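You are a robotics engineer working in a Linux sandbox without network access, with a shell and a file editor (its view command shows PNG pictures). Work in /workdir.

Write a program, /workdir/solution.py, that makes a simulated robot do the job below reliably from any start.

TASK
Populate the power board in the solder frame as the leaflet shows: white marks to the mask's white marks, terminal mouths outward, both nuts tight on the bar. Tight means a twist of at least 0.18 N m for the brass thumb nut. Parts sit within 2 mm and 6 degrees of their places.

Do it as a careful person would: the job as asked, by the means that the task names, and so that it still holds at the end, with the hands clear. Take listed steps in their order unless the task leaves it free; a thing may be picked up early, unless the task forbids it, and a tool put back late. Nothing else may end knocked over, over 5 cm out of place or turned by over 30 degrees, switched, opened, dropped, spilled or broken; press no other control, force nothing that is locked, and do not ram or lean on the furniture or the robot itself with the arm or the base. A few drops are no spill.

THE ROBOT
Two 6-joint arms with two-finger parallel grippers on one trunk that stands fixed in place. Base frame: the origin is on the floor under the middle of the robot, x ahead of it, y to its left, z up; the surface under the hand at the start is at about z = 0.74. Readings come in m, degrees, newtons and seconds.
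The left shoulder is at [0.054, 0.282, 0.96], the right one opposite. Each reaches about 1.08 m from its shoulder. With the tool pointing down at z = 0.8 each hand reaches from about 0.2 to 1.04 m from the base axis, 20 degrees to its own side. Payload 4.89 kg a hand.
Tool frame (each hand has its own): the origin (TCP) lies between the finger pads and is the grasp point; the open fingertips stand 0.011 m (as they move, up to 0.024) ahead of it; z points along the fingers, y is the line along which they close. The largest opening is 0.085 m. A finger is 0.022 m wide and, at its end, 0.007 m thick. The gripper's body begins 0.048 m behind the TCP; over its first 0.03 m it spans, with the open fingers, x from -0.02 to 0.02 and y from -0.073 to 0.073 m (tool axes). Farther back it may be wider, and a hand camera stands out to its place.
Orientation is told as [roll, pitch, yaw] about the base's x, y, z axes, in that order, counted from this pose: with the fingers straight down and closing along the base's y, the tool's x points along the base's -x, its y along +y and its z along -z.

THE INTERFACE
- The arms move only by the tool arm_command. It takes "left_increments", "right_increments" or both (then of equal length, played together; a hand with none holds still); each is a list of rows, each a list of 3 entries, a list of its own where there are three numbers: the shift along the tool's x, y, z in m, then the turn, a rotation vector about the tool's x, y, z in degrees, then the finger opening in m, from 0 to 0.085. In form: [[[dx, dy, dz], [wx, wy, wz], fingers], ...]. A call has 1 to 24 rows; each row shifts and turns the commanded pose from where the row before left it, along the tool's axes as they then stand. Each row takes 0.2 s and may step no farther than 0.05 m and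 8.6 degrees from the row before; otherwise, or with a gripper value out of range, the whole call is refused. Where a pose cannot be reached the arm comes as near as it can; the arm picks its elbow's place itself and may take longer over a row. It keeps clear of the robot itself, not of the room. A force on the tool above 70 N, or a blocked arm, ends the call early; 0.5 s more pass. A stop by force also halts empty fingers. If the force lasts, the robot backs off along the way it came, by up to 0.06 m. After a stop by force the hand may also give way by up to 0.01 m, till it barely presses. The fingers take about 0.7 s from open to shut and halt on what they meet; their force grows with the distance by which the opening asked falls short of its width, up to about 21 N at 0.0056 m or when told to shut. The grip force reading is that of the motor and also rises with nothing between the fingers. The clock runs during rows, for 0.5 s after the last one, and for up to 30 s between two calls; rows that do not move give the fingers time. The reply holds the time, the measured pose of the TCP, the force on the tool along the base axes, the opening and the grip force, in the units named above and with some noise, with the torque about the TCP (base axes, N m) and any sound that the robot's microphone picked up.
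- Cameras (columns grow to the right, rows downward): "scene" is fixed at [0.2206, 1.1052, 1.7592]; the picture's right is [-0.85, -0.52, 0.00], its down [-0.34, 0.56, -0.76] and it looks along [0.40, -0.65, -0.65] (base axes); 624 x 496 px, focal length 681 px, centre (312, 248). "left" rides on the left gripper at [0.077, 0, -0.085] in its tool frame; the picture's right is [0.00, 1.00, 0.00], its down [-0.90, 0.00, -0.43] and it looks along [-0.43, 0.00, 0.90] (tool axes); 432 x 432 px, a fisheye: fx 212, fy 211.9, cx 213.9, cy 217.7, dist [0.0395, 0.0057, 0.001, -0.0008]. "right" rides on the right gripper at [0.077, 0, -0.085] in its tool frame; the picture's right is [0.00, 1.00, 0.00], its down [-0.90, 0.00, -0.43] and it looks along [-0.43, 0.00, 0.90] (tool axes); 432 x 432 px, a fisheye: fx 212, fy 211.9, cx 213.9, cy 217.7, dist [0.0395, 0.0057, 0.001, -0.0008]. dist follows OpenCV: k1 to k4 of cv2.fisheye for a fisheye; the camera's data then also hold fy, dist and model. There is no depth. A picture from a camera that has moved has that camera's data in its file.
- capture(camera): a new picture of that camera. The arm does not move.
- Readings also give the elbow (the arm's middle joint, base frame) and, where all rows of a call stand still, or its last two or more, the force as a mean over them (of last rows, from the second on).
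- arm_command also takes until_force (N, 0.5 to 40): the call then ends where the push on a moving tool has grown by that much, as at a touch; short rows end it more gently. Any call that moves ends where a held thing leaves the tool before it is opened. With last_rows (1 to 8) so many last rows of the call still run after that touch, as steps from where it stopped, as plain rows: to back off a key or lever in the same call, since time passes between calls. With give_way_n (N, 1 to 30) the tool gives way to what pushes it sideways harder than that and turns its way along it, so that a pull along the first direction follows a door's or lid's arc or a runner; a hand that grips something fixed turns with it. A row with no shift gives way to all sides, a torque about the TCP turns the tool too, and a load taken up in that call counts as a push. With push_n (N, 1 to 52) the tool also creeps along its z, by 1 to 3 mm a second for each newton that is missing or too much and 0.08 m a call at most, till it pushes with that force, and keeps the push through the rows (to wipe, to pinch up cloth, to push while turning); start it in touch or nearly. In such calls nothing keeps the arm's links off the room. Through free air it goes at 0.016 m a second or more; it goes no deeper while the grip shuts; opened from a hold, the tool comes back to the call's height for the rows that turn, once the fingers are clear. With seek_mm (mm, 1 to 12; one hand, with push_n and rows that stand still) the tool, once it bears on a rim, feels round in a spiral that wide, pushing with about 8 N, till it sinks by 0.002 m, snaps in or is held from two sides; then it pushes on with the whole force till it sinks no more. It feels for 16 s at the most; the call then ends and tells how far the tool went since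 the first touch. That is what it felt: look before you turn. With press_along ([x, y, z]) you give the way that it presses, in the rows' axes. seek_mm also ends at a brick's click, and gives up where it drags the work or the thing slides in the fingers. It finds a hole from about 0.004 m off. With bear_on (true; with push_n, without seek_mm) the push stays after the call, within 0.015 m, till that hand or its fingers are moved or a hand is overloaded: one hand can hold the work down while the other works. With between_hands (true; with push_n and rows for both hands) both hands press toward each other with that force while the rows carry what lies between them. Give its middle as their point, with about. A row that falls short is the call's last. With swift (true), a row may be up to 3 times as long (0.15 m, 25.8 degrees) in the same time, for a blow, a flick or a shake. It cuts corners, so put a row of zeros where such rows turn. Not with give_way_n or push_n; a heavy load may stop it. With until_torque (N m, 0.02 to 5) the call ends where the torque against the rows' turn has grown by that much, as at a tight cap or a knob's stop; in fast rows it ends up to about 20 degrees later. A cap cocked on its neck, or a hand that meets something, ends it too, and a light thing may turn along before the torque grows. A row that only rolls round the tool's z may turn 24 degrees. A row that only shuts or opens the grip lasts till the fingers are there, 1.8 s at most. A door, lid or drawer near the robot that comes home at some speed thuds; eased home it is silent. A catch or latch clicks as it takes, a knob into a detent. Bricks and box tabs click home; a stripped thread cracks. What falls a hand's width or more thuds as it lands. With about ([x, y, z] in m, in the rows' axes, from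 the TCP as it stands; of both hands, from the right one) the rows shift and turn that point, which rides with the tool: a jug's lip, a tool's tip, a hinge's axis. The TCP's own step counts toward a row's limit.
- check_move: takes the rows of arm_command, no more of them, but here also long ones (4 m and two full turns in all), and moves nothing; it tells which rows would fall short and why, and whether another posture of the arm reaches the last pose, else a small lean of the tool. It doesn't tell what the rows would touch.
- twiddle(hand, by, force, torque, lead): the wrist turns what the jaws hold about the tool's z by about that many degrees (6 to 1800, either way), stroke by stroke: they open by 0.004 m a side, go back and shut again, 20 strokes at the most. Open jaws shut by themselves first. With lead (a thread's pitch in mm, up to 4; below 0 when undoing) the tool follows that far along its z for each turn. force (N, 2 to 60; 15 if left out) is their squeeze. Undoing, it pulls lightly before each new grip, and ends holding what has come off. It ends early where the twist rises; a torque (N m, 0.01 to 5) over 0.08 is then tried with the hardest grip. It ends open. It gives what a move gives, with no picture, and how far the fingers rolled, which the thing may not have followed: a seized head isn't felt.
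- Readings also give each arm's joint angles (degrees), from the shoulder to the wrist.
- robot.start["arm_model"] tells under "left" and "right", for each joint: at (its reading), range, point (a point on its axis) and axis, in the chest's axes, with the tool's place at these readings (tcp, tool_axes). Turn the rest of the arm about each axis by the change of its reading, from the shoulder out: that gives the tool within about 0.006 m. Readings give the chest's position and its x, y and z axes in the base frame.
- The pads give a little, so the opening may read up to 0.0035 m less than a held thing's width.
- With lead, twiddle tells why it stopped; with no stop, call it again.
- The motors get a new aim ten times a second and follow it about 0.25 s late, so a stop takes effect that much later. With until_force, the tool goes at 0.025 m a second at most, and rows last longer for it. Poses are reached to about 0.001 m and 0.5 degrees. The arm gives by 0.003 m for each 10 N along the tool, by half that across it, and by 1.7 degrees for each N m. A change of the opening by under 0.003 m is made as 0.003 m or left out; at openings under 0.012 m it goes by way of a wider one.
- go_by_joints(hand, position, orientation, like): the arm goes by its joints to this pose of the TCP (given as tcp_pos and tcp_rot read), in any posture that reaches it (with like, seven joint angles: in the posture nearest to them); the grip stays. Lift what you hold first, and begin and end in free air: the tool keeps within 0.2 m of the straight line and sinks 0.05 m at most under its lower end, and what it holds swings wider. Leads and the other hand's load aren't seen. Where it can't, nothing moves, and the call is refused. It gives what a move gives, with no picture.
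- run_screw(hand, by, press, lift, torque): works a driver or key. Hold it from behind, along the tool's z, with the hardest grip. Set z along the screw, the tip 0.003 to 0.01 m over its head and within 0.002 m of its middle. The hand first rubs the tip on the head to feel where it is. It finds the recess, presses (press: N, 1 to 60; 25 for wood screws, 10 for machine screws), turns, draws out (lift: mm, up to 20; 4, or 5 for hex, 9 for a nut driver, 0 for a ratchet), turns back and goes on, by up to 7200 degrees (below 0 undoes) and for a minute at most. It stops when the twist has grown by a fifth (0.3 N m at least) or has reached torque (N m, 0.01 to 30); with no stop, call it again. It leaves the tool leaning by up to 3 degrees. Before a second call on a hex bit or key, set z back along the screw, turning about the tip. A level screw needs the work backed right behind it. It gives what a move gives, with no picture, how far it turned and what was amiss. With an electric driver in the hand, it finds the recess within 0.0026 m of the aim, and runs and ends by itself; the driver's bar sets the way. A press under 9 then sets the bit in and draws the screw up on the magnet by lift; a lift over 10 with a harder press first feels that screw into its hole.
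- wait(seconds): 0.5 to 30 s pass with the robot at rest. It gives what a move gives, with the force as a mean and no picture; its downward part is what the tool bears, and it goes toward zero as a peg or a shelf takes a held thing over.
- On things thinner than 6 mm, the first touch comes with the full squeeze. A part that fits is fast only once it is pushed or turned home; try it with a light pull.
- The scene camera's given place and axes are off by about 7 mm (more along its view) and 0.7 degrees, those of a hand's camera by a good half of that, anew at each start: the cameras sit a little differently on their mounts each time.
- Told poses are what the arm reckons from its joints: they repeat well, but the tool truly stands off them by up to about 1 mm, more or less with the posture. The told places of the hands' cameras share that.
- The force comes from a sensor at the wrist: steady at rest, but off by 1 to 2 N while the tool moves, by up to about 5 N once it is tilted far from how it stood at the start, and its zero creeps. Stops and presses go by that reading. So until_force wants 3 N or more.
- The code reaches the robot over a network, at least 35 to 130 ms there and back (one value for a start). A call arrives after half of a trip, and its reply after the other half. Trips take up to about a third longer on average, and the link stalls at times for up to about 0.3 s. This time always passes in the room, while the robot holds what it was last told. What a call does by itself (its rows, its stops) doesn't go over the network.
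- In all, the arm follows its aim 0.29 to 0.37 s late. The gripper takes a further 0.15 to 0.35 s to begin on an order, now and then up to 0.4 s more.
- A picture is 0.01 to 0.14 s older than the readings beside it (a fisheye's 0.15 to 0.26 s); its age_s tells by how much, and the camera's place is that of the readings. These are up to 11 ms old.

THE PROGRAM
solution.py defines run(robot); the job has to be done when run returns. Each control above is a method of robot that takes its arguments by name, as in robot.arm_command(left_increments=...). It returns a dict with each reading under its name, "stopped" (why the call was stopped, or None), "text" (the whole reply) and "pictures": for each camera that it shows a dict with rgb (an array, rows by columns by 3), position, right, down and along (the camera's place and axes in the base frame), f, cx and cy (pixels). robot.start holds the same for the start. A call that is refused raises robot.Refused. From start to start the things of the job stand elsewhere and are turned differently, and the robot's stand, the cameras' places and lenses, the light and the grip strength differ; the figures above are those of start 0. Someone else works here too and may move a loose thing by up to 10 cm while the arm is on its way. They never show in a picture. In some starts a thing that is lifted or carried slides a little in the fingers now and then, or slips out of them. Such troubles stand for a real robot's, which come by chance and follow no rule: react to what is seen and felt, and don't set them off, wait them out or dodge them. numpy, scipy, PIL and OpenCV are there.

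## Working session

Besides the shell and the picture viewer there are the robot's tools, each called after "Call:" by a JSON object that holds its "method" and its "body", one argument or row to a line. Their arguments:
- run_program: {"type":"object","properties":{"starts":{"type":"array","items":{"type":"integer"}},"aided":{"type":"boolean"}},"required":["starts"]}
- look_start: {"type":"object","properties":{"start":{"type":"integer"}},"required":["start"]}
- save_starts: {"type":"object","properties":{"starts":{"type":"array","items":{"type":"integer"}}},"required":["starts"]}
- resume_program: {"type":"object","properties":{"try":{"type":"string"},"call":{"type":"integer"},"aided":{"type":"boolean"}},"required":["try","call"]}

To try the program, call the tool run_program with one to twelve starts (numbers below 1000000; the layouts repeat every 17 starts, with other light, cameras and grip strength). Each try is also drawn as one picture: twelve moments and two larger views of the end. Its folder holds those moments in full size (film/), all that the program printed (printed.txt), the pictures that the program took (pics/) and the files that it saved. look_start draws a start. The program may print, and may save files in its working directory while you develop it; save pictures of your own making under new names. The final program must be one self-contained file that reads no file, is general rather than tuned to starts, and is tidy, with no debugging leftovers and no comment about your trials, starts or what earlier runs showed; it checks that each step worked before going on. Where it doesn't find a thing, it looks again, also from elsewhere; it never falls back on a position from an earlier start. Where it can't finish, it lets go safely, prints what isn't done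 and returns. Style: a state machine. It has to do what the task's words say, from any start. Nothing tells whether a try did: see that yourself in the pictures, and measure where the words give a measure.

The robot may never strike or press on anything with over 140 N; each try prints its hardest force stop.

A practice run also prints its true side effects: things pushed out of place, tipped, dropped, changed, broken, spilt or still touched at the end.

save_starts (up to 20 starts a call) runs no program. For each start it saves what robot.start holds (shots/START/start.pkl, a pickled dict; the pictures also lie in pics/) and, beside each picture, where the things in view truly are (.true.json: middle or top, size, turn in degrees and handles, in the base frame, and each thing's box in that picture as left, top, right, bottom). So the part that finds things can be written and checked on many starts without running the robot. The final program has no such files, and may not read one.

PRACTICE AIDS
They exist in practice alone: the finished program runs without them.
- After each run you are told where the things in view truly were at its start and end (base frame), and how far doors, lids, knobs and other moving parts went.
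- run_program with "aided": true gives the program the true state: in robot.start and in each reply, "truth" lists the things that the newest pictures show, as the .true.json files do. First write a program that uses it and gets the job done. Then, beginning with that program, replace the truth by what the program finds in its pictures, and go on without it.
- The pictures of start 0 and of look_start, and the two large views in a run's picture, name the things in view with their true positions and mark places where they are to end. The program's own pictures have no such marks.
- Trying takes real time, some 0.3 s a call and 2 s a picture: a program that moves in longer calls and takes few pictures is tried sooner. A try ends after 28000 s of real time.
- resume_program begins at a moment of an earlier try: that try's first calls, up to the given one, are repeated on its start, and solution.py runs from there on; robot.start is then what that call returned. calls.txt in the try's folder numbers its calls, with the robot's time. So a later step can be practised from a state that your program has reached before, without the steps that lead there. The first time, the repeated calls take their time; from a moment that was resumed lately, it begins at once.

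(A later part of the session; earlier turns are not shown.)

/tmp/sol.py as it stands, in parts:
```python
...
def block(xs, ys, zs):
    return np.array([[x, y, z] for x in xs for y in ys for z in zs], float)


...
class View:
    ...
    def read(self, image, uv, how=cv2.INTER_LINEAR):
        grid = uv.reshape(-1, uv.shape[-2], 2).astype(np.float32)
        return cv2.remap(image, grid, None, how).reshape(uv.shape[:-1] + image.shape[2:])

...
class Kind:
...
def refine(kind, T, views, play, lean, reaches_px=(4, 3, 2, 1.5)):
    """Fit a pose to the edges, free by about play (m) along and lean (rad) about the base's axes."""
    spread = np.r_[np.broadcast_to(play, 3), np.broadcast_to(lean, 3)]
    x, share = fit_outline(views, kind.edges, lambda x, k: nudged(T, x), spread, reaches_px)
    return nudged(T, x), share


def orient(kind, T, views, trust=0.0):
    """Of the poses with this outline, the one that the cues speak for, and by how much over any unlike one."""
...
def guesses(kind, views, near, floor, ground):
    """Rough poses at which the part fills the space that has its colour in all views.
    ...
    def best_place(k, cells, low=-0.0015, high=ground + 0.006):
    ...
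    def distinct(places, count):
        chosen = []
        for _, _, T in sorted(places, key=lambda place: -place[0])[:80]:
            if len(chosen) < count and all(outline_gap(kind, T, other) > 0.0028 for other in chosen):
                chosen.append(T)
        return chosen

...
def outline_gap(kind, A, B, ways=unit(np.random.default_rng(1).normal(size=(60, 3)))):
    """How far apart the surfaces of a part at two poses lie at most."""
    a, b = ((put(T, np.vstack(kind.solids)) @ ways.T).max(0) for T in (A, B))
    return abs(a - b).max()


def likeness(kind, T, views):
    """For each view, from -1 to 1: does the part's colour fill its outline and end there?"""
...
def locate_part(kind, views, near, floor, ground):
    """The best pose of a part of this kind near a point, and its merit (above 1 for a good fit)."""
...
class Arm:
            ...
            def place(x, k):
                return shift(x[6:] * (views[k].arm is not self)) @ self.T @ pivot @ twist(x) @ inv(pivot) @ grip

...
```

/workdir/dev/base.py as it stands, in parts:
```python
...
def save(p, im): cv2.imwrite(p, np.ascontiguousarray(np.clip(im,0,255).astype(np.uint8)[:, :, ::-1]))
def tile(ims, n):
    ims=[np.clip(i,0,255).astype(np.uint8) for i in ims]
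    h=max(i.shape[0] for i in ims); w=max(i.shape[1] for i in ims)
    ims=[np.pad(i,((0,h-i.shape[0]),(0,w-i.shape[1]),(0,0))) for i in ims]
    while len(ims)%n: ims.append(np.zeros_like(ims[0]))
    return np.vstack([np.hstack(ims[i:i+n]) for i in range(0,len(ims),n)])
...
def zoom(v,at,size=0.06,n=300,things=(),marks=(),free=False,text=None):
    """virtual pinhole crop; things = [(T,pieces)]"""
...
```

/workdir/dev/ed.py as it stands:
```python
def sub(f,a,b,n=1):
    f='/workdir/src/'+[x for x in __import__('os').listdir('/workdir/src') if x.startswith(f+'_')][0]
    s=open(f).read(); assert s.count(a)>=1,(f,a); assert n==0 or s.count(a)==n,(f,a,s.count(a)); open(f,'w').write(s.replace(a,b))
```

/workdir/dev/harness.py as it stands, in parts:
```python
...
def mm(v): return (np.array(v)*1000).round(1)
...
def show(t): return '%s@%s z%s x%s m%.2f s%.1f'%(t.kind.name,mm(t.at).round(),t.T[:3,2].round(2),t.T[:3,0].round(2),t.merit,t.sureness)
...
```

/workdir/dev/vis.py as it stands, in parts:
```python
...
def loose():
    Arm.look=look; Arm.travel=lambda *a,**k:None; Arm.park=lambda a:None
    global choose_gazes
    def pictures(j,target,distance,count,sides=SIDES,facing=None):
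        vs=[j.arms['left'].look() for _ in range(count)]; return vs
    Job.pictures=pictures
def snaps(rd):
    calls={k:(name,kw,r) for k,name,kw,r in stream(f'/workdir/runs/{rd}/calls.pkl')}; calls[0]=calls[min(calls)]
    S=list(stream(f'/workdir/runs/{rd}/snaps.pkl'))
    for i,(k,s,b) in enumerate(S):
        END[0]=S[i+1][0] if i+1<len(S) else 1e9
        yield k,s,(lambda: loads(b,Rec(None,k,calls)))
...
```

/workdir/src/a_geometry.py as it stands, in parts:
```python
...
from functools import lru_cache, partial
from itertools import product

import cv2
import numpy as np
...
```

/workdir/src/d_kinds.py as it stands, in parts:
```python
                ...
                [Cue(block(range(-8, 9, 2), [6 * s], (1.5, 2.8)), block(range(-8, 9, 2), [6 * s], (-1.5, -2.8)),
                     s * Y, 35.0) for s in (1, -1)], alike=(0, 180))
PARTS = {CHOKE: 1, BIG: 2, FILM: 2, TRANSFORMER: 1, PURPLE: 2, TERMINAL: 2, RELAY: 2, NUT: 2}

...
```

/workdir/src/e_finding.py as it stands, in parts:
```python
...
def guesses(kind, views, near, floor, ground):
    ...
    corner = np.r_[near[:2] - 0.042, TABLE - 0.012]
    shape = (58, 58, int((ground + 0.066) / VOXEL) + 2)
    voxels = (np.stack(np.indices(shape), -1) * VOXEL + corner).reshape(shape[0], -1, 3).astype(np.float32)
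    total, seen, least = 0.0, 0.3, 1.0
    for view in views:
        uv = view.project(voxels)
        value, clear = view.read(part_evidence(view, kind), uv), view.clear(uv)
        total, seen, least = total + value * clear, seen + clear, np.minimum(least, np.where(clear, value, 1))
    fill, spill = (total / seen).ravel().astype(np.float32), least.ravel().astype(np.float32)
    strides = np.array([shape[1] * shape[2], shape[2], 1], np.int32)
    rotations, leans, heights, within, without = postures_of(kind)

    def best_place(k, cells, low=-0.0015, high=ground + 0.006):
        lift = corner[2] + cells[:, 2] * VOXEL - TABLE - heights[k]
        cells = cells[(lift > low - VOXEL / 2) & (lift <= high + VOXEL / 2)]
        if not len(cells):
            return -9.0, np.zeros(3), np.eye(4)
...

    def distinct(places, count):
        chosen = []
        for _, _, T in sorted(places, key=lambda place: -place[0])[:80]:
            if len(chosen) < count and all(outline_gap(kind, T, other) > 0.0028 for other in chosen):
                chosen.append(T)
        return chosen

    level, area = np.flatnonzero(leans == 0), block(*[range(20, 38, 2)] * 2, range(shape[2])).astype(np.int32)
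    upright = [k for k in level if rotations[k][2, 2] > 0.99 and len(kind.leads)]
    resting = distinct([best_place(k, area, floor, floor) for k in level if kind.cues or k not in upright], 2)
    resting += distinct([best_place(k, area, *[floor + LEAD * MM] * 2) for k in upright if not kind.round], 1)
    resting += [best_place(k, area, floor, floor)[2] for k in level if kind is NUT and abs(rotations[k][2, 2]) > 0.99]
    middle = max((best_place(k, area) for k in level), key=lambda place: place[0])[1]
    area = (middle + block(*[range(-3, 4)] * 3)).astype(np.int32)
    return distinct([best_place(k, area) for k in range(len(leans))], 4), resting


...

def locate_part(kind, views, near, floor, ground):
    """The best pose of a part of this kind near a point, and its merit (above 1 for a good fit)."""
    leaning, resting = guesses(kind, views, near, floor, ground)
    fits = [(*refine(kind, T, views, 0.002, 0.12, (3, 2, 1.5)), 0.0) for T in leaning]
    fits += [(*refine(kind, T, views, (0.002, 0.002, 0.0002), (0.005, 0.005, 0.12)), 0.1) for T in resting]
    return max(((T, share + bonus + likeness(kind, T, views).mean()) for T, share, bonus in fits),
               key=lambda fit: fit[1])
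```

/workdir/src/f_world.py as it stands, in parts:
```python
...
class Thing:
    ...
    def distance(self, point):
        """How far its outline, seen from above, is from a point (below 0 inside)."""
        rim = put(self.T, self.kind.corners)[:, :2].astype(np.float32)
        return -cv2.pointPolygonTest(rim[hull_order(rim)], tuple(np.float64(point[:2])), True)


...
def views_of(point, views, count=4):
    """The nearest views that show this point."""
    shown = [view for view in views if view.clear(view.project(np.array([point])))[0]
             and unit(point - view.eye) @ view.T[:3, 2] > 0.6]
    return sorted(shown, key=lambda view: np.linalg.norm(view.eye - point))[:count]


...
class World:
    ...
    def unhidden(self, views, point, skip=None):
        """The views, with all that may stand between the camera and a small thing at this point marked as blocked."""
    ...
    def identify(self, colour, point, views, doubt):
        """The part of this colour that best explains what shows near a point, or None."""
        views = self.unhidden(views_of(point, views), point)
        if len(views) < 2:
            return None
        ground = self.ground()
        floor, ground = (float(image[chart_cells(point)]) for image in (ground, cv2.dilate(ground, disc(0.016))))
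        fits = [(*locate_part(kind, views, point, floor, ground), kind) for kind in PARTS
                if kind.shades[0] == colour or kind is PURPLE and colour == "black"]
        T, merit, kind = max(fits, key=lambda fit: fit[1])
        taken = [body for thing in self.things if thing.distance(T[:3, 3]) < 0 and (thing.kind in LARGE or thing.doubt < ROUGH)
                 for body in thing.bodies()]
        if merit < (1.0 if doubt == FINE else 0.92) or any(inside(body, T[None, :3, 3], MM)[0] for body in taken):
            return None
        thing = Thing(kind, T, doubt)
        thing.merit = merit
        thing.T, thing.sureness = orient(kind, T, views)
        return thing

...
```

```bash
cd /workdir; cat > dev/t25.py <<'E'
# show all fits of a look: t25.py RUN CALL kindname
import sys
exec(open('/workdir/dev/vis.py').read().split("if __name__")[0]); loose()
rd,n=sys.argv[1],int(sys.argv[2]); state=sys.argv[4] if len(sys.argv)>4 else 'look'
def locate_part2(kind, views, near, floor, ground):
    leaning, resting = guesses(kind, views, near, floor, ground)
    if sys.argv[3] in kind.name:
        _print('near',mm(near),'floor',mm(floor),mm(ground),len(views))
        for T0,lean in [(T,1) for T in leaning]+[(T,0) for T in resting]:
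            T,share=refine(kind, T0, views, 0.002, 0.12, (3, 2, 1.5)) if lean else refine(kind, T0, views, (0.002, 0.002, 0.0002), (0.005, 0.005, 0.12))
            _print(' ',lean,mm(T0[:3,3]),'->',mm(T[:3,3]),'up',T[2,:3].round(2),'share %.2f'%share,likeness(kind,T,views).round(2))
            ROWS_.append([zoom(v,T[:3,3],.065,160,[(T,kind.edges)],free=True) for v in views])
    return _lp(kind, views, near, floor, ground)
ROWS_=[]; _lp=locate_part; locate_part=locate_part2
for k,s,get in snaps(rd):
    if k==n and s==state:
        j=get()
        for t in j.world.things:
            if t.distance(j.thing.at)<0.06: _print(show(t),t.doubt)
        try: _print(getattr(j,s)())
        except (Stop,Setback) as e: _print(e)
save('/workdir/v/a.png',tile([im for r in ROWS_[:8] for im in (r+[r[0]*0]*4)[:4]],8))
E
python3 dev/t25.py 023_start7 364 film
```

```text
foam@[720. 340. 741.] z[ 0. -0.  1.] x[-0.01  1.    0.  ] m1.00 s0.0 0.004
film capacitor@[650. 215. 750.] z[0.08 0.18 0.98] x[ 0.94  0.32 -0.13] m1.06 s1.1 0.0008
relay@[633. 175. 756.] z[-0. -0.  1.] x[0.89 0.46 0.  ] m1.60 s1.1 0.0008
near [648. 218. 748.] floor 0.0 0.0 4
  1 [649.5 216.5 750.5] -> [650.1 215.3 750.1] up [-0.09 -0.1   0.99] share 0.42 [0.69 0.52 0.55 0.62]
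  1 [648. 218. 749.] -> [647.3 219.6 750.6] up [-0.01  0.07  1.  ] share 0.43 [0.57 0.49 0.57 0.59]
  1 [648. 218. 749.] -> [648.  217.8 749.4] up [ 0.07 -0.06  1.  ] share 0.33 [0.6  0.63 0.63 0.6 ]
  1 [649.5 216.5 749. ] -> [649.8 216.1 749.3] up [-0.15 -0.04  0.99] share 0.33 [0.56 0.47 0.42 0.61]
  0 [648. 218. 751.] -> [648.2 218.  750.9] up [-0. -0.  1.] share 0.28 [0.64 0.52 0.57 0.62]
  0 [648. 218. 751.] -> [647.9 217.5 751.1] up [0. 0. 1.] share 0.33 [0.58 0.6  0.55 0.59]
  0 [645.  218.  755.5] -> [645.7 218.  755.4] up [ 0. -0.  1.] share 0.21 [0.6  0.39 0.38 0.35]
choose
```

View /workdir/v/a.png

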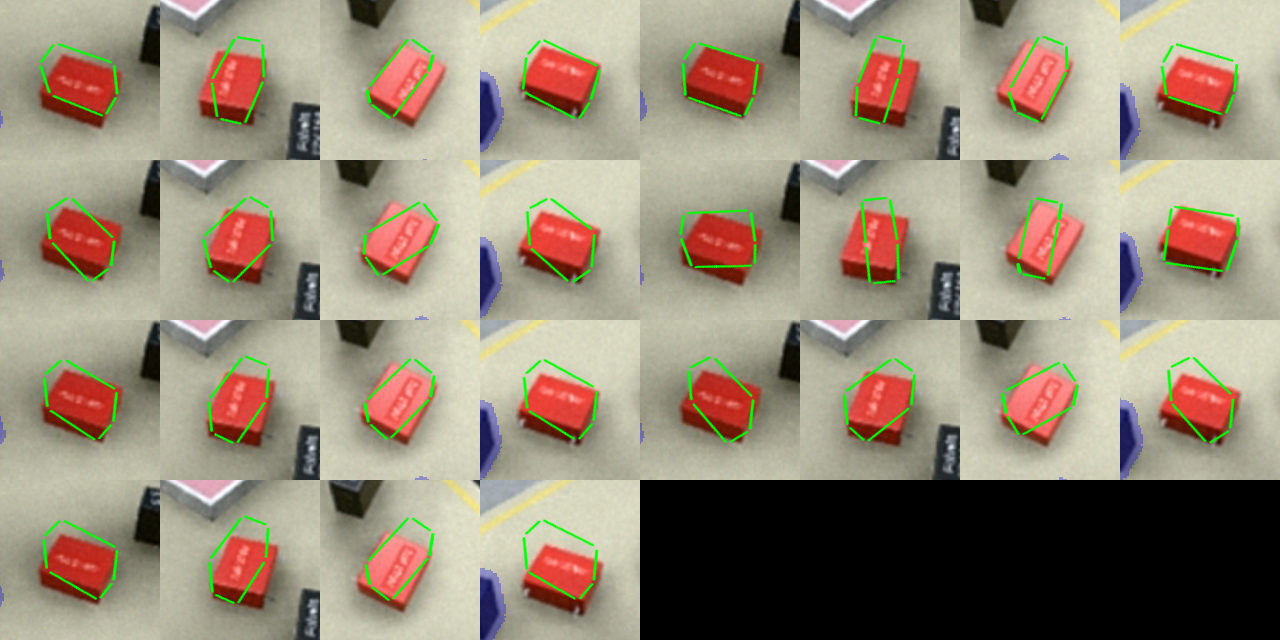

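```bash
cd /workdir; python3 - <<'E'
exec(open('dev/ed.py').read())
sub('e','''    def distinct(places, count):
        chosen = []
        for _, _, T in sorted(places, key=lambda place: -place[0])[:80]:
            if len(chosen) < count and all(outline_gap(kind, T, other) > 0.0028 for other in chosen):
                chosen.append(T)
        return chosen

    level, area = np.flatnonzero(leans == 0), block(*[range(20, 38, 2)] * 2, range(shape[2])).astype(np.int32)
    upright = [k for k in level if rotations[k][2, 2] > 0.99 and len(kind.leads)]
    resting = distinct([best_place(k, area, floor, floor) for k in level if kind.cues or k not in upright], 2)
    resting += distinct([best_place(k, area, *[floor + LEAD * MM] * 2) for k in upright if not kind.round], 1)
    resting += [best_place(k, area, floor, floor)[2] for k in level if kind is NUT and abs(rotations[k][2, 2]) > 0.99]
    middle = max((best_place(k, area) for k in level), key=lambda place: place[0])[1]
    area = (middle + block(*[range(-3, 4)] * 3)).astype(np.int32)
    return distinct([best_place(k, area) for k in range(len(leans))], 4), resting
''','''    def distinct(places, count, chosen=()):
        for _, _, T in sorted(places, key=itemgetter(0), reverse=True)[:80]:
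            if len(chosen) < count and all(outline_gap(kind, T, other) > 0.0028 for other in chosen):
                chosen += (T,)
        return chosen

    level, area = np.flatnonzero(leans == 0), block(*[range(20, 38, 2)] * 2, range(shape[2])).astype(np.int32)
    rests = list(product((floor, ground)[:1 + (ground > floor + 0.004)], kind.rests))
    rests += [(floor + LEAD * MM, kind.rests[0])] * (not kind.round)
    groups = [[best_place(k, area, height, height) for k in level if np.allclose(rotations[k][2], rest[2])]
              for height, rest in rests]
    resting = distinct([max(group, key=itemgetter(0)) for group in groups], 6, distinct(sum(groups, []), 2))
    middle = max((best_place(k, area) for k in level), key=itemgetter(0))[1]
    area = (middle + block(*[range(-3, 4)] * 3)).astype(np.int32)
    return distinct([best_place(k, area) for k in range(len(leans))], 4), resting
''')
sub('a','from itertools import product\n','from itertools import product\nfrom operator import itemgetter\n')
sub('d','''for s in (1, -1)], alike=(0, 180))
PARTS''','''for s in (1, -1)], pale="pink white", alike=(0, 180))
PARTS''')
E
python3 dev/t25.py 023_start7 364 film; python3 dev/t25.py 023_start11 393 trans
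```

```text
foam@[720. 340. 741.] z[ 0. -0.  1.] x[-0.01  1.    0.  ] m1.00 s0.0 0.004
film capacitor@[650. 215. 750.] z[0.08 0.18 0.98] x[ 0.94  0.32 -0.13] m1.06 s1.1 0.0008
relay@[633. 175. 756.] z[-0. -0.  1.] x[0.89 0.46 0.  ] m1.60 s1.1 0.0008
near [648. 218. 748.] floor 0.0 0.0 4
  1 [649.5 216.5 750.5] -> [650.1 215.3 750.1] up [-0.09 -0.1   0.99] share 0.42 [0.69 0.51 0.54 0.62]
  1 [648. 218. 749.] -> [647.3 219.6 750.6] up [-0.01  0.07  1.  ] share 0.43 [0.57 0.49 0.57 0.59]
  1 [648. 218. 749.] -> [648.  217.8 749.4] up [ 0.07 -0.06  1.  ] share 0.33 [0.6  0.62 0.63 0.61]
  1 [649.5 216.5 749. ] -> [649.8 216.1 749.3] up [-0.15 -0.04  0.99] share 0.33 [0.56 0.47 0.43 0.6 ]
  0 [648. 218. 751.] -> [648.2 218.  750.9] up [-0. -0.  1.] share 0.28 [0.64 0.52 0.57 0.62]
  0 [648. 218. 751.] -> [647.9 217.5 751.1] up [0. 0. 1.] share 0.33 [0.58 0.6  0.54 0.59]
  0 [648. 218. 746.] -> [648.2 216.9 746. ] up [-0.  1. -0.] share 0.82 [0.76 0.78 0.78 0.76]
  0 [651.  218.  753.5] -> [650.9 218.1 753.5] up [-1. -0.  0.] share 0.26 [0.35 0.52 0.57 0.5 ]
  0 [645.  218.  755.5] -> [645.7 218.  755.4] up [ 0. -0.  1.] share 0.21 [0.6  0.39 0.38 0.35]
plan
foam@[720. 445. 740.] z[-0. -0.  1.] x[0.1 1.  0. ] m1.00 s0.0 0.004
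transformer@[772. 532. 765.] z[-0.  0.  1.] x[ 0.15  0.99 -0.  ] m1.17 s0.5 0.004
near [770. 532. 748.] floor 0.0 11.4 4
  1 [773. 538. 767.] -> [772.5 536.8 767.2] up [-0.19  0.98 -0.  ] share 0.40 [0.62 0.71 0.73 0.7 ]
  1 [773.  539.5 765.5] -> [771.8 536.8 762.6] up [-1.    0.04  0.02] share 0.61 [0.77 0.7  0.79 0.59]
  1 [771.5 541.  764. ] -> [771.7 540.3 763.6] up [-1.    0.01 -0.  ] share 0.25 [0.65 0.48 0.47 0.54]
  1 [773.  539.5 767. ] -> [773.3 539.1 767.8] up [0.03 0.23 0.97] share 0.28 [0.65 0.48 0.58 0.46]
  0 [773.  541.  767.9] -> [773.3 539.4 767.9] up [-1.  0.  0.] share 0.35 [0.62 0.58 0.68 0.59]
  0 [773.  538.  765.4] -> [771.6 538.1 765.5] up [0. 1. 0.] share 0.43 [0.63 0.65 0.7  0.55]
  0 [773.  538.  764.9] -> [771.5 539.  765.4] up [-0. -0.  1.] share 0.54 [0.62 0.64 0.65 0.56]
  0 [770.  541.  756.5] -> [770.4 541.9 756.7] up [-1. -0.  0.] share 0.28 [0.45 0.64 0.34 0.31]
  0 [776. 538. 758.] -> [775.7 537.8 758.2] up [0. 0. 1.] share 0.33 [0.63 0.24 0.52 0.37]
  0 [776.  538.  753.5] -> [776.  537.4 753.5] up [ 0. -0.  1.] share 0.29 [0.44 0.22 0.47 0.29]
plan
```

View /workdir/v/a.png

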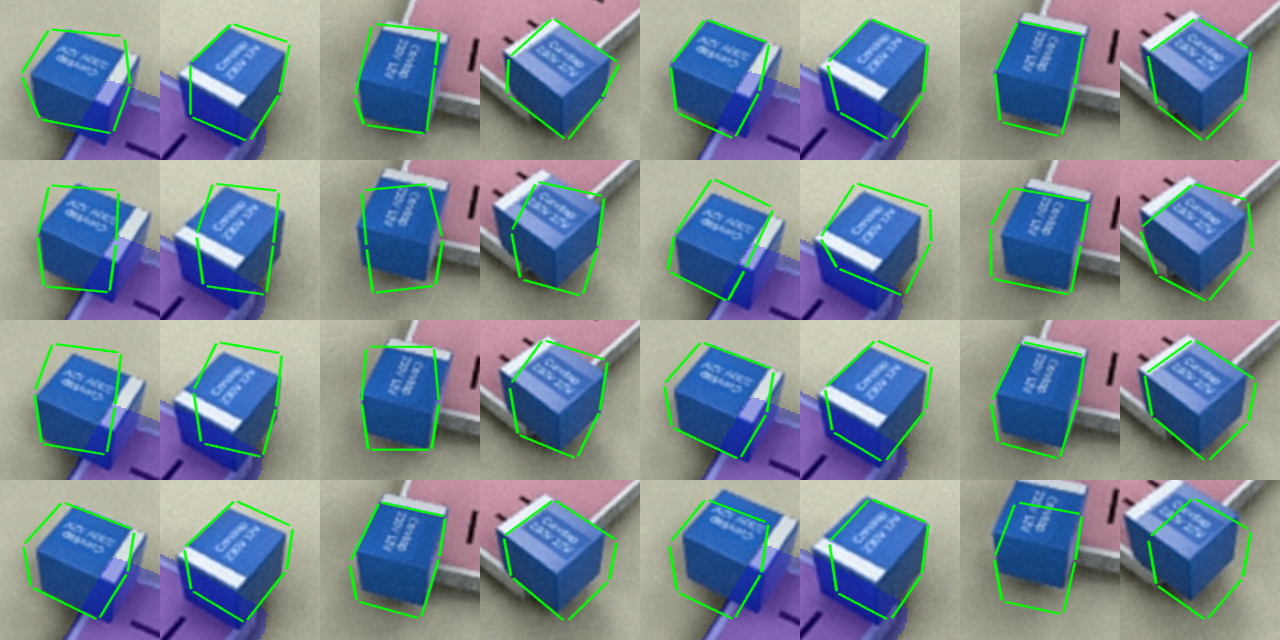

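```bash
cd /workdir; python3 - <<'E'
exec(open('dev/ed.py').read())
sub('e','''def locate_part(kind, views, near, floor, ground):
    """The best pose of a part of this kind near a point, and its merit (above 1 for a good fit)."""
    leaning, resting = guesses(kind, views, near, floor, ground)
    fits = [(*refine(kind, T, views, 0.002, 0.12, (3, 2, 1.5)), 0.0) for T in leaning]
    fits += [(*refine(kind, T, views, (0.002, 0.002, 0.0002), (0.005, 0.005, 0.12)), 0.1) for T in resting]
    return max(((T, share + bonus + likeness(kind, T, views).mean()) for T, share, bonus in fits),
               key=lambda fit: fit[1])''','''def locate_part(kind, views_at, near, floor, ground):
    """The best pose of a part of this kind near a point, and its merit (above 1 for a good fit).

    views_at(point) gives the views with all that may hide a thing at that point marked as blocked.
    """
    def fit(T, bonus, *freedom):
        views = views_at(T[:3, 3])
        T, share = refine(kind, T, views, *freedom)
        return T, share + bonus + likeness(kind, T, views).mean()

    leaning, resting = guesses(kind, views_at(near + (ground - floor) * Z), near, floor, ground)
    fits = [fit(T, 0.0, 0.002, 0.12, (3, 2, 1.5)) for T in leaning]
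    fits += [fit(T, 0.1, (0.002, 0.002, 0.0002), (0.005, 0.005, 0.12)) for T in resting]
    return max(fits, key=itemgetter(1))''')
sub('e','''    fill, spill = (total''','''    least = np.where(voxels[..., 2] < TABLE + floor, -1, least)
    fill, spill = (total''')
sub('f','''        views = self.unhidden(views_of(point, views), point)
        if len(views) < 2:
            return None
''','''        views = views_of(point, views)
        if len(views) < 2:
            return None
        views_at = partial(self.unhidden, views)
''')
sub('f','''locate_part(kind, views, point, floor, ground), kind)''','''locate_part(kind, views_at, point, floor, ground), kind)''')
sub('f','''        thing.T, thing.sureness = orient(kind, T, views)
        return thing''','''        thing.T, thing.sureness = orient(kind, T, views_at(thing.at))
        return thing''')
s=open('dev/t25.py').read()
s=s.replace("def locate_part2(kind, views, near, floor, ground):\n    leaning, resting = guesses(kind, views, near, floor, ground)","def locate_part2(kind, va, near, floor, ground):\n    views=va(near+(ground-floor)*Z); leaning, resting = guesses(kind, views, near, floor, ground)")
s=s.replace("            T,share=refine","            views=va(T0[:3,3]); T,share=refine").replace("return _lp(kind, views,","return _lp(kind, va,")
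open('dev/t25.py','w').write(s)
E
python3 dev/t25.py 023_start7 364 film | tail -10; python3 dev/t25.py 023_start11 393 trans
```

```text
  1 [649.5 216.5 750.5] -> [650.1 215.3 750.1] up [-0.09 -0.1   0.99] share 0.42 [0.69 0.51 0.54 0.62]
  1 [649.5 218.  749. ] -> [649.  217.7 748.2] up [-0.11  0.01  0.99] share 0.34 [0.52 0.65 0.63 0.56]
  1 [648. 218. 749.] -> [647.3 219.6 750.6] up [-0.01  0.07  1.  ] share 0.43 [0.57 0.49 0.57 0.59]
  1 [649.5 218.  749. ] -> [650.  218.1 749.1] up [0.04 0.04 1.  ] share 0.36 [0.53 0.5  0.44 0.49]
  0 [648. 218. 751.] -> [648.2 218.  750.9] up [-0. -0.  1.] share 0.28 [0.64 0.52 0.57 0.62]
  0 [648. 218. 751.] -> [647.9 217.5 751.1] up [0. 0. 1.] share 0.33 [0.58 0.6  0.54 0.59]
  0 [648. 218. 746.] -> [648.2 216.9 746. ] up [-0.  1. -0.] share 0.82 [0.76 0.78 0.78 0.76]
  0 [651.  218.  753.5] -> [650.9 218.1 753.5] up [-1. -0.  0.] share 0.26 [0.35 0.52 0.57 0.5 ]
  0 [645.  218.  755.5] -> [645.7 218.  755.4] up [ 0. -0.  1.] share 0.21 [0.6  0.39 0.38 0.35]
plan
foam@[720. 445. 740.] z[-0. -0.  1.] x[0.1 1.  0. ] m1.00 s0.0 0.004
transformer@[772. 532. 765.] z[-0.  0.  1.] x[ 0.15  0.99 -0.  ] m1.17 s0.5 0.004
near [770. 532. 748.] floor 0.0 11.4 4
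  1 [771.5 538.  762.5] -> [771.3 537.  762.2] up [0.17 0.08 0.98] share 0.40 [0.62 0.77 0.65 0.55]
  1 [771.5 536.5 765.5] -> [770.8 533.7 765.7] up [ 0.01 -0.02  1.  ] share 0.89 [0.77 0.75 0.83 0.78]
  1 [773.  538.  762.5] -> [773.5 538.  761.9] up [-0.93 -0.18 -0.32] share 0.39 [0.67 0.62 0.46 0.7 ]
  1 [771.5 536.5 764. ] -> [771.2 534.7 764.6] up [0.02 0.14 0.99] share 0.42 [0.67 0.72 0.7  0.67]
  0 [773.  535.  764.9] -> [770.9 533.8 765.6] up [ 0. -0.  1.] share 0.91 [0.77 0.74 0.83 0.78]
  0 [773.  538.  765.4] -> [771.8 539.4 765.5] up [-0.  1.  0.] share 0.45 [0.62 0.57 0.69 0.53]
  0 [770.  538.  756.5] -> [770.7 537.7 756.6] up [-1. -0.  0.] share 0.25 [0.49 0.43 0.38 0.48]
  0 [773.  538.  767.9] -> [771.2 536.4 768.2] up [-1.  0.  0.] share 0.48 [0.65 0.54 0.81 0.7 ]
  0 [773. 538. 758.] -> [773.1 537.6 758.1] up [ 0. -0.  1.] share 0.30 [0.53 0.48 0.59 0.43]
  0 [767.  535.  753.5] -> [768.5 535.1 753.7] up [-0. -0.  1.] share 0.32 [0.29 0.39 0.37 0.47]
plan
```

```bash
cd /workdir; (time python3 dev/vis.py look 'cap|trans|choke|relay|term|nut' 023_start7 023_start8 023_start10 021_start0 021_start2 > /tmp/v1.txt 2>&1) 2>/tmp/t1.txt & (time python3 dev/vis.py look 'cap|trans|choke|relay|term|nut' 023_start11 023_start4 021_start1 021_start5 021_start6 > /tmp/v2.txt 2>&1) 2>/tmp/t2.txt & wait; cat /tmp/t1.txt /tmp/t2.txt | grep real; cat /tmp/v1.txt /tmp/v2.txt | wc -l; cat /tmp/v1.txt /tmp/v2.txt | grep -E "MISS|WRONG|ERR|choose|m1\.[012][0-9] |m0\.|Error" | cut -c1-170
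```

```text
real	4m42.114s
real	4m45.742s
161
3_7 404 look -> choose | 
3_7 428 look -> plan | purpl m1.47 s0.1 ERR[-0.  0.  5.]
3_8 359 look -> plan | purpl m1.72 s0.8 WRONG-choke
3_10 164 look -> plan | nut m1.68 s0.4 new | large m1.56 s1.2 new | large~ m0.94 s0.4 new
3_10 287 look -> plan | film  m1.82 s1.6 new | large~ m0.98 s0.2 new
3_10 370 look -> end | trans m1.28 s0.1 ERR[-2. -2. -2.]
1_0 201 look -> plan | large m1.25 s0.6
1_0 451 look -> plan | purpl m1.63 s0.0 ERR[-3.  3.  1.]
1_2 159 look -> choose | large m1.48 s0.5
1_2 167 look -> choose | large m1.51 s0.7
1_2 175 look -> choose | 
1_2 217 look -> choose | 
1_2 225 look -> choose | 
3_11 120 look -> choose | purpl m1.64 s0.2 | choke m1.47 s2.0
3_11 464 look -> plan | trans m1.82 s1.0 WRONG-large
3_11 677 look -> plan | termi m1.80 s0.1 ERR[-1. -5.  1.]
3_11 724 look -> plan | termi m1.58 s0.6 WRONG-large
3_4 227 look -> plan | large m1.27 s1.3
1_1 186 look -> choose | nut m1.91 s1.3 new
1_1 194 look -> choose | large m1.49 s0.2
1_5 269 look -> choose | film ~ m1.73 s1.8 new
1_6 368 look -> plan | trans m1.19 s0.4 ERR[-3. -4. -1.]
1_6 398 look -> choose | trans m1.11 s0.0 new
```

```bash
cd /workdir; python3 dev/t25.py 021_start6 398 trans; cp v/a.png v/b.png; python3 dev/t25.py 021_start6 368 trans; python3 -c "
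import cv2,numpy as np
a=cv2.imread('/workdir/v/a.png');b=cv2.imread('/workdir/v/b.png');cv2.imwrite('/workdir/v/a.png',np.vstack([b[:320],a[:320]]))"
```

```text
foam@[ 733. -151.  740.] z[0. 0. 1.] x[0.16 0.99 0.  ] m1.00 s0.0 0.004
bar@[710. 149. 743.] z[0.   0.01 1.  ] x[-0.01  1.   -0.01] m1.00 s0.0 0.004
purple capacitor@[634.  42. 749.] z[-0.92 -0.39  0.01] x[-0.39  0.92 -0.03] m1.72 s1.0 0.0008
transformer@[650.  -9. 756.] z[-0.87 -0.5  -0.  ] x[ 0. -0.  1.] m1.19 s0.4 0.004
near [654.  -8. 748.] floor 0.0 0.0 4
  1 [652.5  -3.5 756.5] -> [652.8  -5.5 755.7] up [-1.    0.04 -0.07] share 0.36 [0.51 0.44 0.59 0.61]
  1 [652.5  -5.  756.5] -> [651.5  -6.3 756.6] up [-1.    0.03 -0.04] share 0.46 [0.65 0.56 0.69 0.66]
  1 [652.5  -6.5 755. ] -> [652.6  -6.8 755. ] up [-0.99  0.08 -0.11] share 0.48 [0.61 0.52 0.71 0.65]
  1 [655.5  -5.  758. ] -> [654.8  -6.3 756.5] up [-0.99 -0.14 -0.02] share 0.34 [0.47 0.55 0.56 0.56]
  0 [654.   -5.  756.5] -> [654.4  -6.  756.4] up [-1. -0.  0.] share 0.41 [0.49 0.54 0.6  0.6 ]
  0 [654.   -5.  756.5] -> [653.8  -6.5 756. ] up [-1.  0. -0.] share 0.42 [0.53 0.54 0.64 0.64]
  0 [651.   -8.  753.5] -> [651.4  -8.2 753.4] up [-0. -0.  1.] share 0.40 [0.52 0.48 0.62 0.64]
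  0 [645. -11. 758.] -> [646.6 -11.4 758. ] up [-0.  0.  1.] share 0.28 [0.34 0.37 0.5  0.59]
  0 [654.  -8. 754.] -> [654.4  -7.6 753.8] up [ 0.  1. -0.] share 0.31 [0.39 0.46 0.52 0.61]
choose
foam@[721. 439. 741.] z[-0.    0.01  1.  ] x[ 0.    1.   -0.01] m1.00 s0.0 0.004
transformer@[756. 586. 758.] z[-0.  0.  1.] x[-0.81  0.59 -0.  ] m1.21 s0.1 0.0008
near [754. 588. 748.] floor 0.0 0.0 4
  1 [752.5 586.5 756.5] -> [753.4 586.9 755.3] up [-1.    0.01  0.01] share 0.50 [0.63 0.68 0.6  0.6 ]
  1 [755.5 589.5 755. ] -> [756.5 589.3 754.3] up [-1.    0.03  0.06] share 0.33 [0.54 0.57 0.46 0.57]
  1 [754.  586.5 755. ] -> [753.5 586.5 754.1] up [-1.   -0.02 -0.02] share 0.33 [0.57 0.65 0.56 0.48]
  1 [751.  586.5 756.5] -> [750.8 585.7 756.3] up [-1.    0.04 -0.05] share 0.31 [0.55 0.52 0.53 0.51]
  0 [754.  585.  756.5] -> [753.5 587.  755.6] up [-1.  0. -0.] share 0.46 [0.64 0.69 0.6  0.61]
  0 [754.  591.  753.5] -> [753.8 591.1 753.4] up [ 0. -0.  1.] share 0.38 [0.5  0.47 0.61 0.67]
  0 [754. 588. 758.] -> [754.7 588.7 757.9] up [-0. -0.  1.] share 0.42 [0.69 0.6  0.55 0.67]
  0 [754. 591. 754.] -> [753.8 590.6 754. ] up [-0.  1.  0.] share 0.29 [0.38 0.45 0.47 0.5 ]
plan
```

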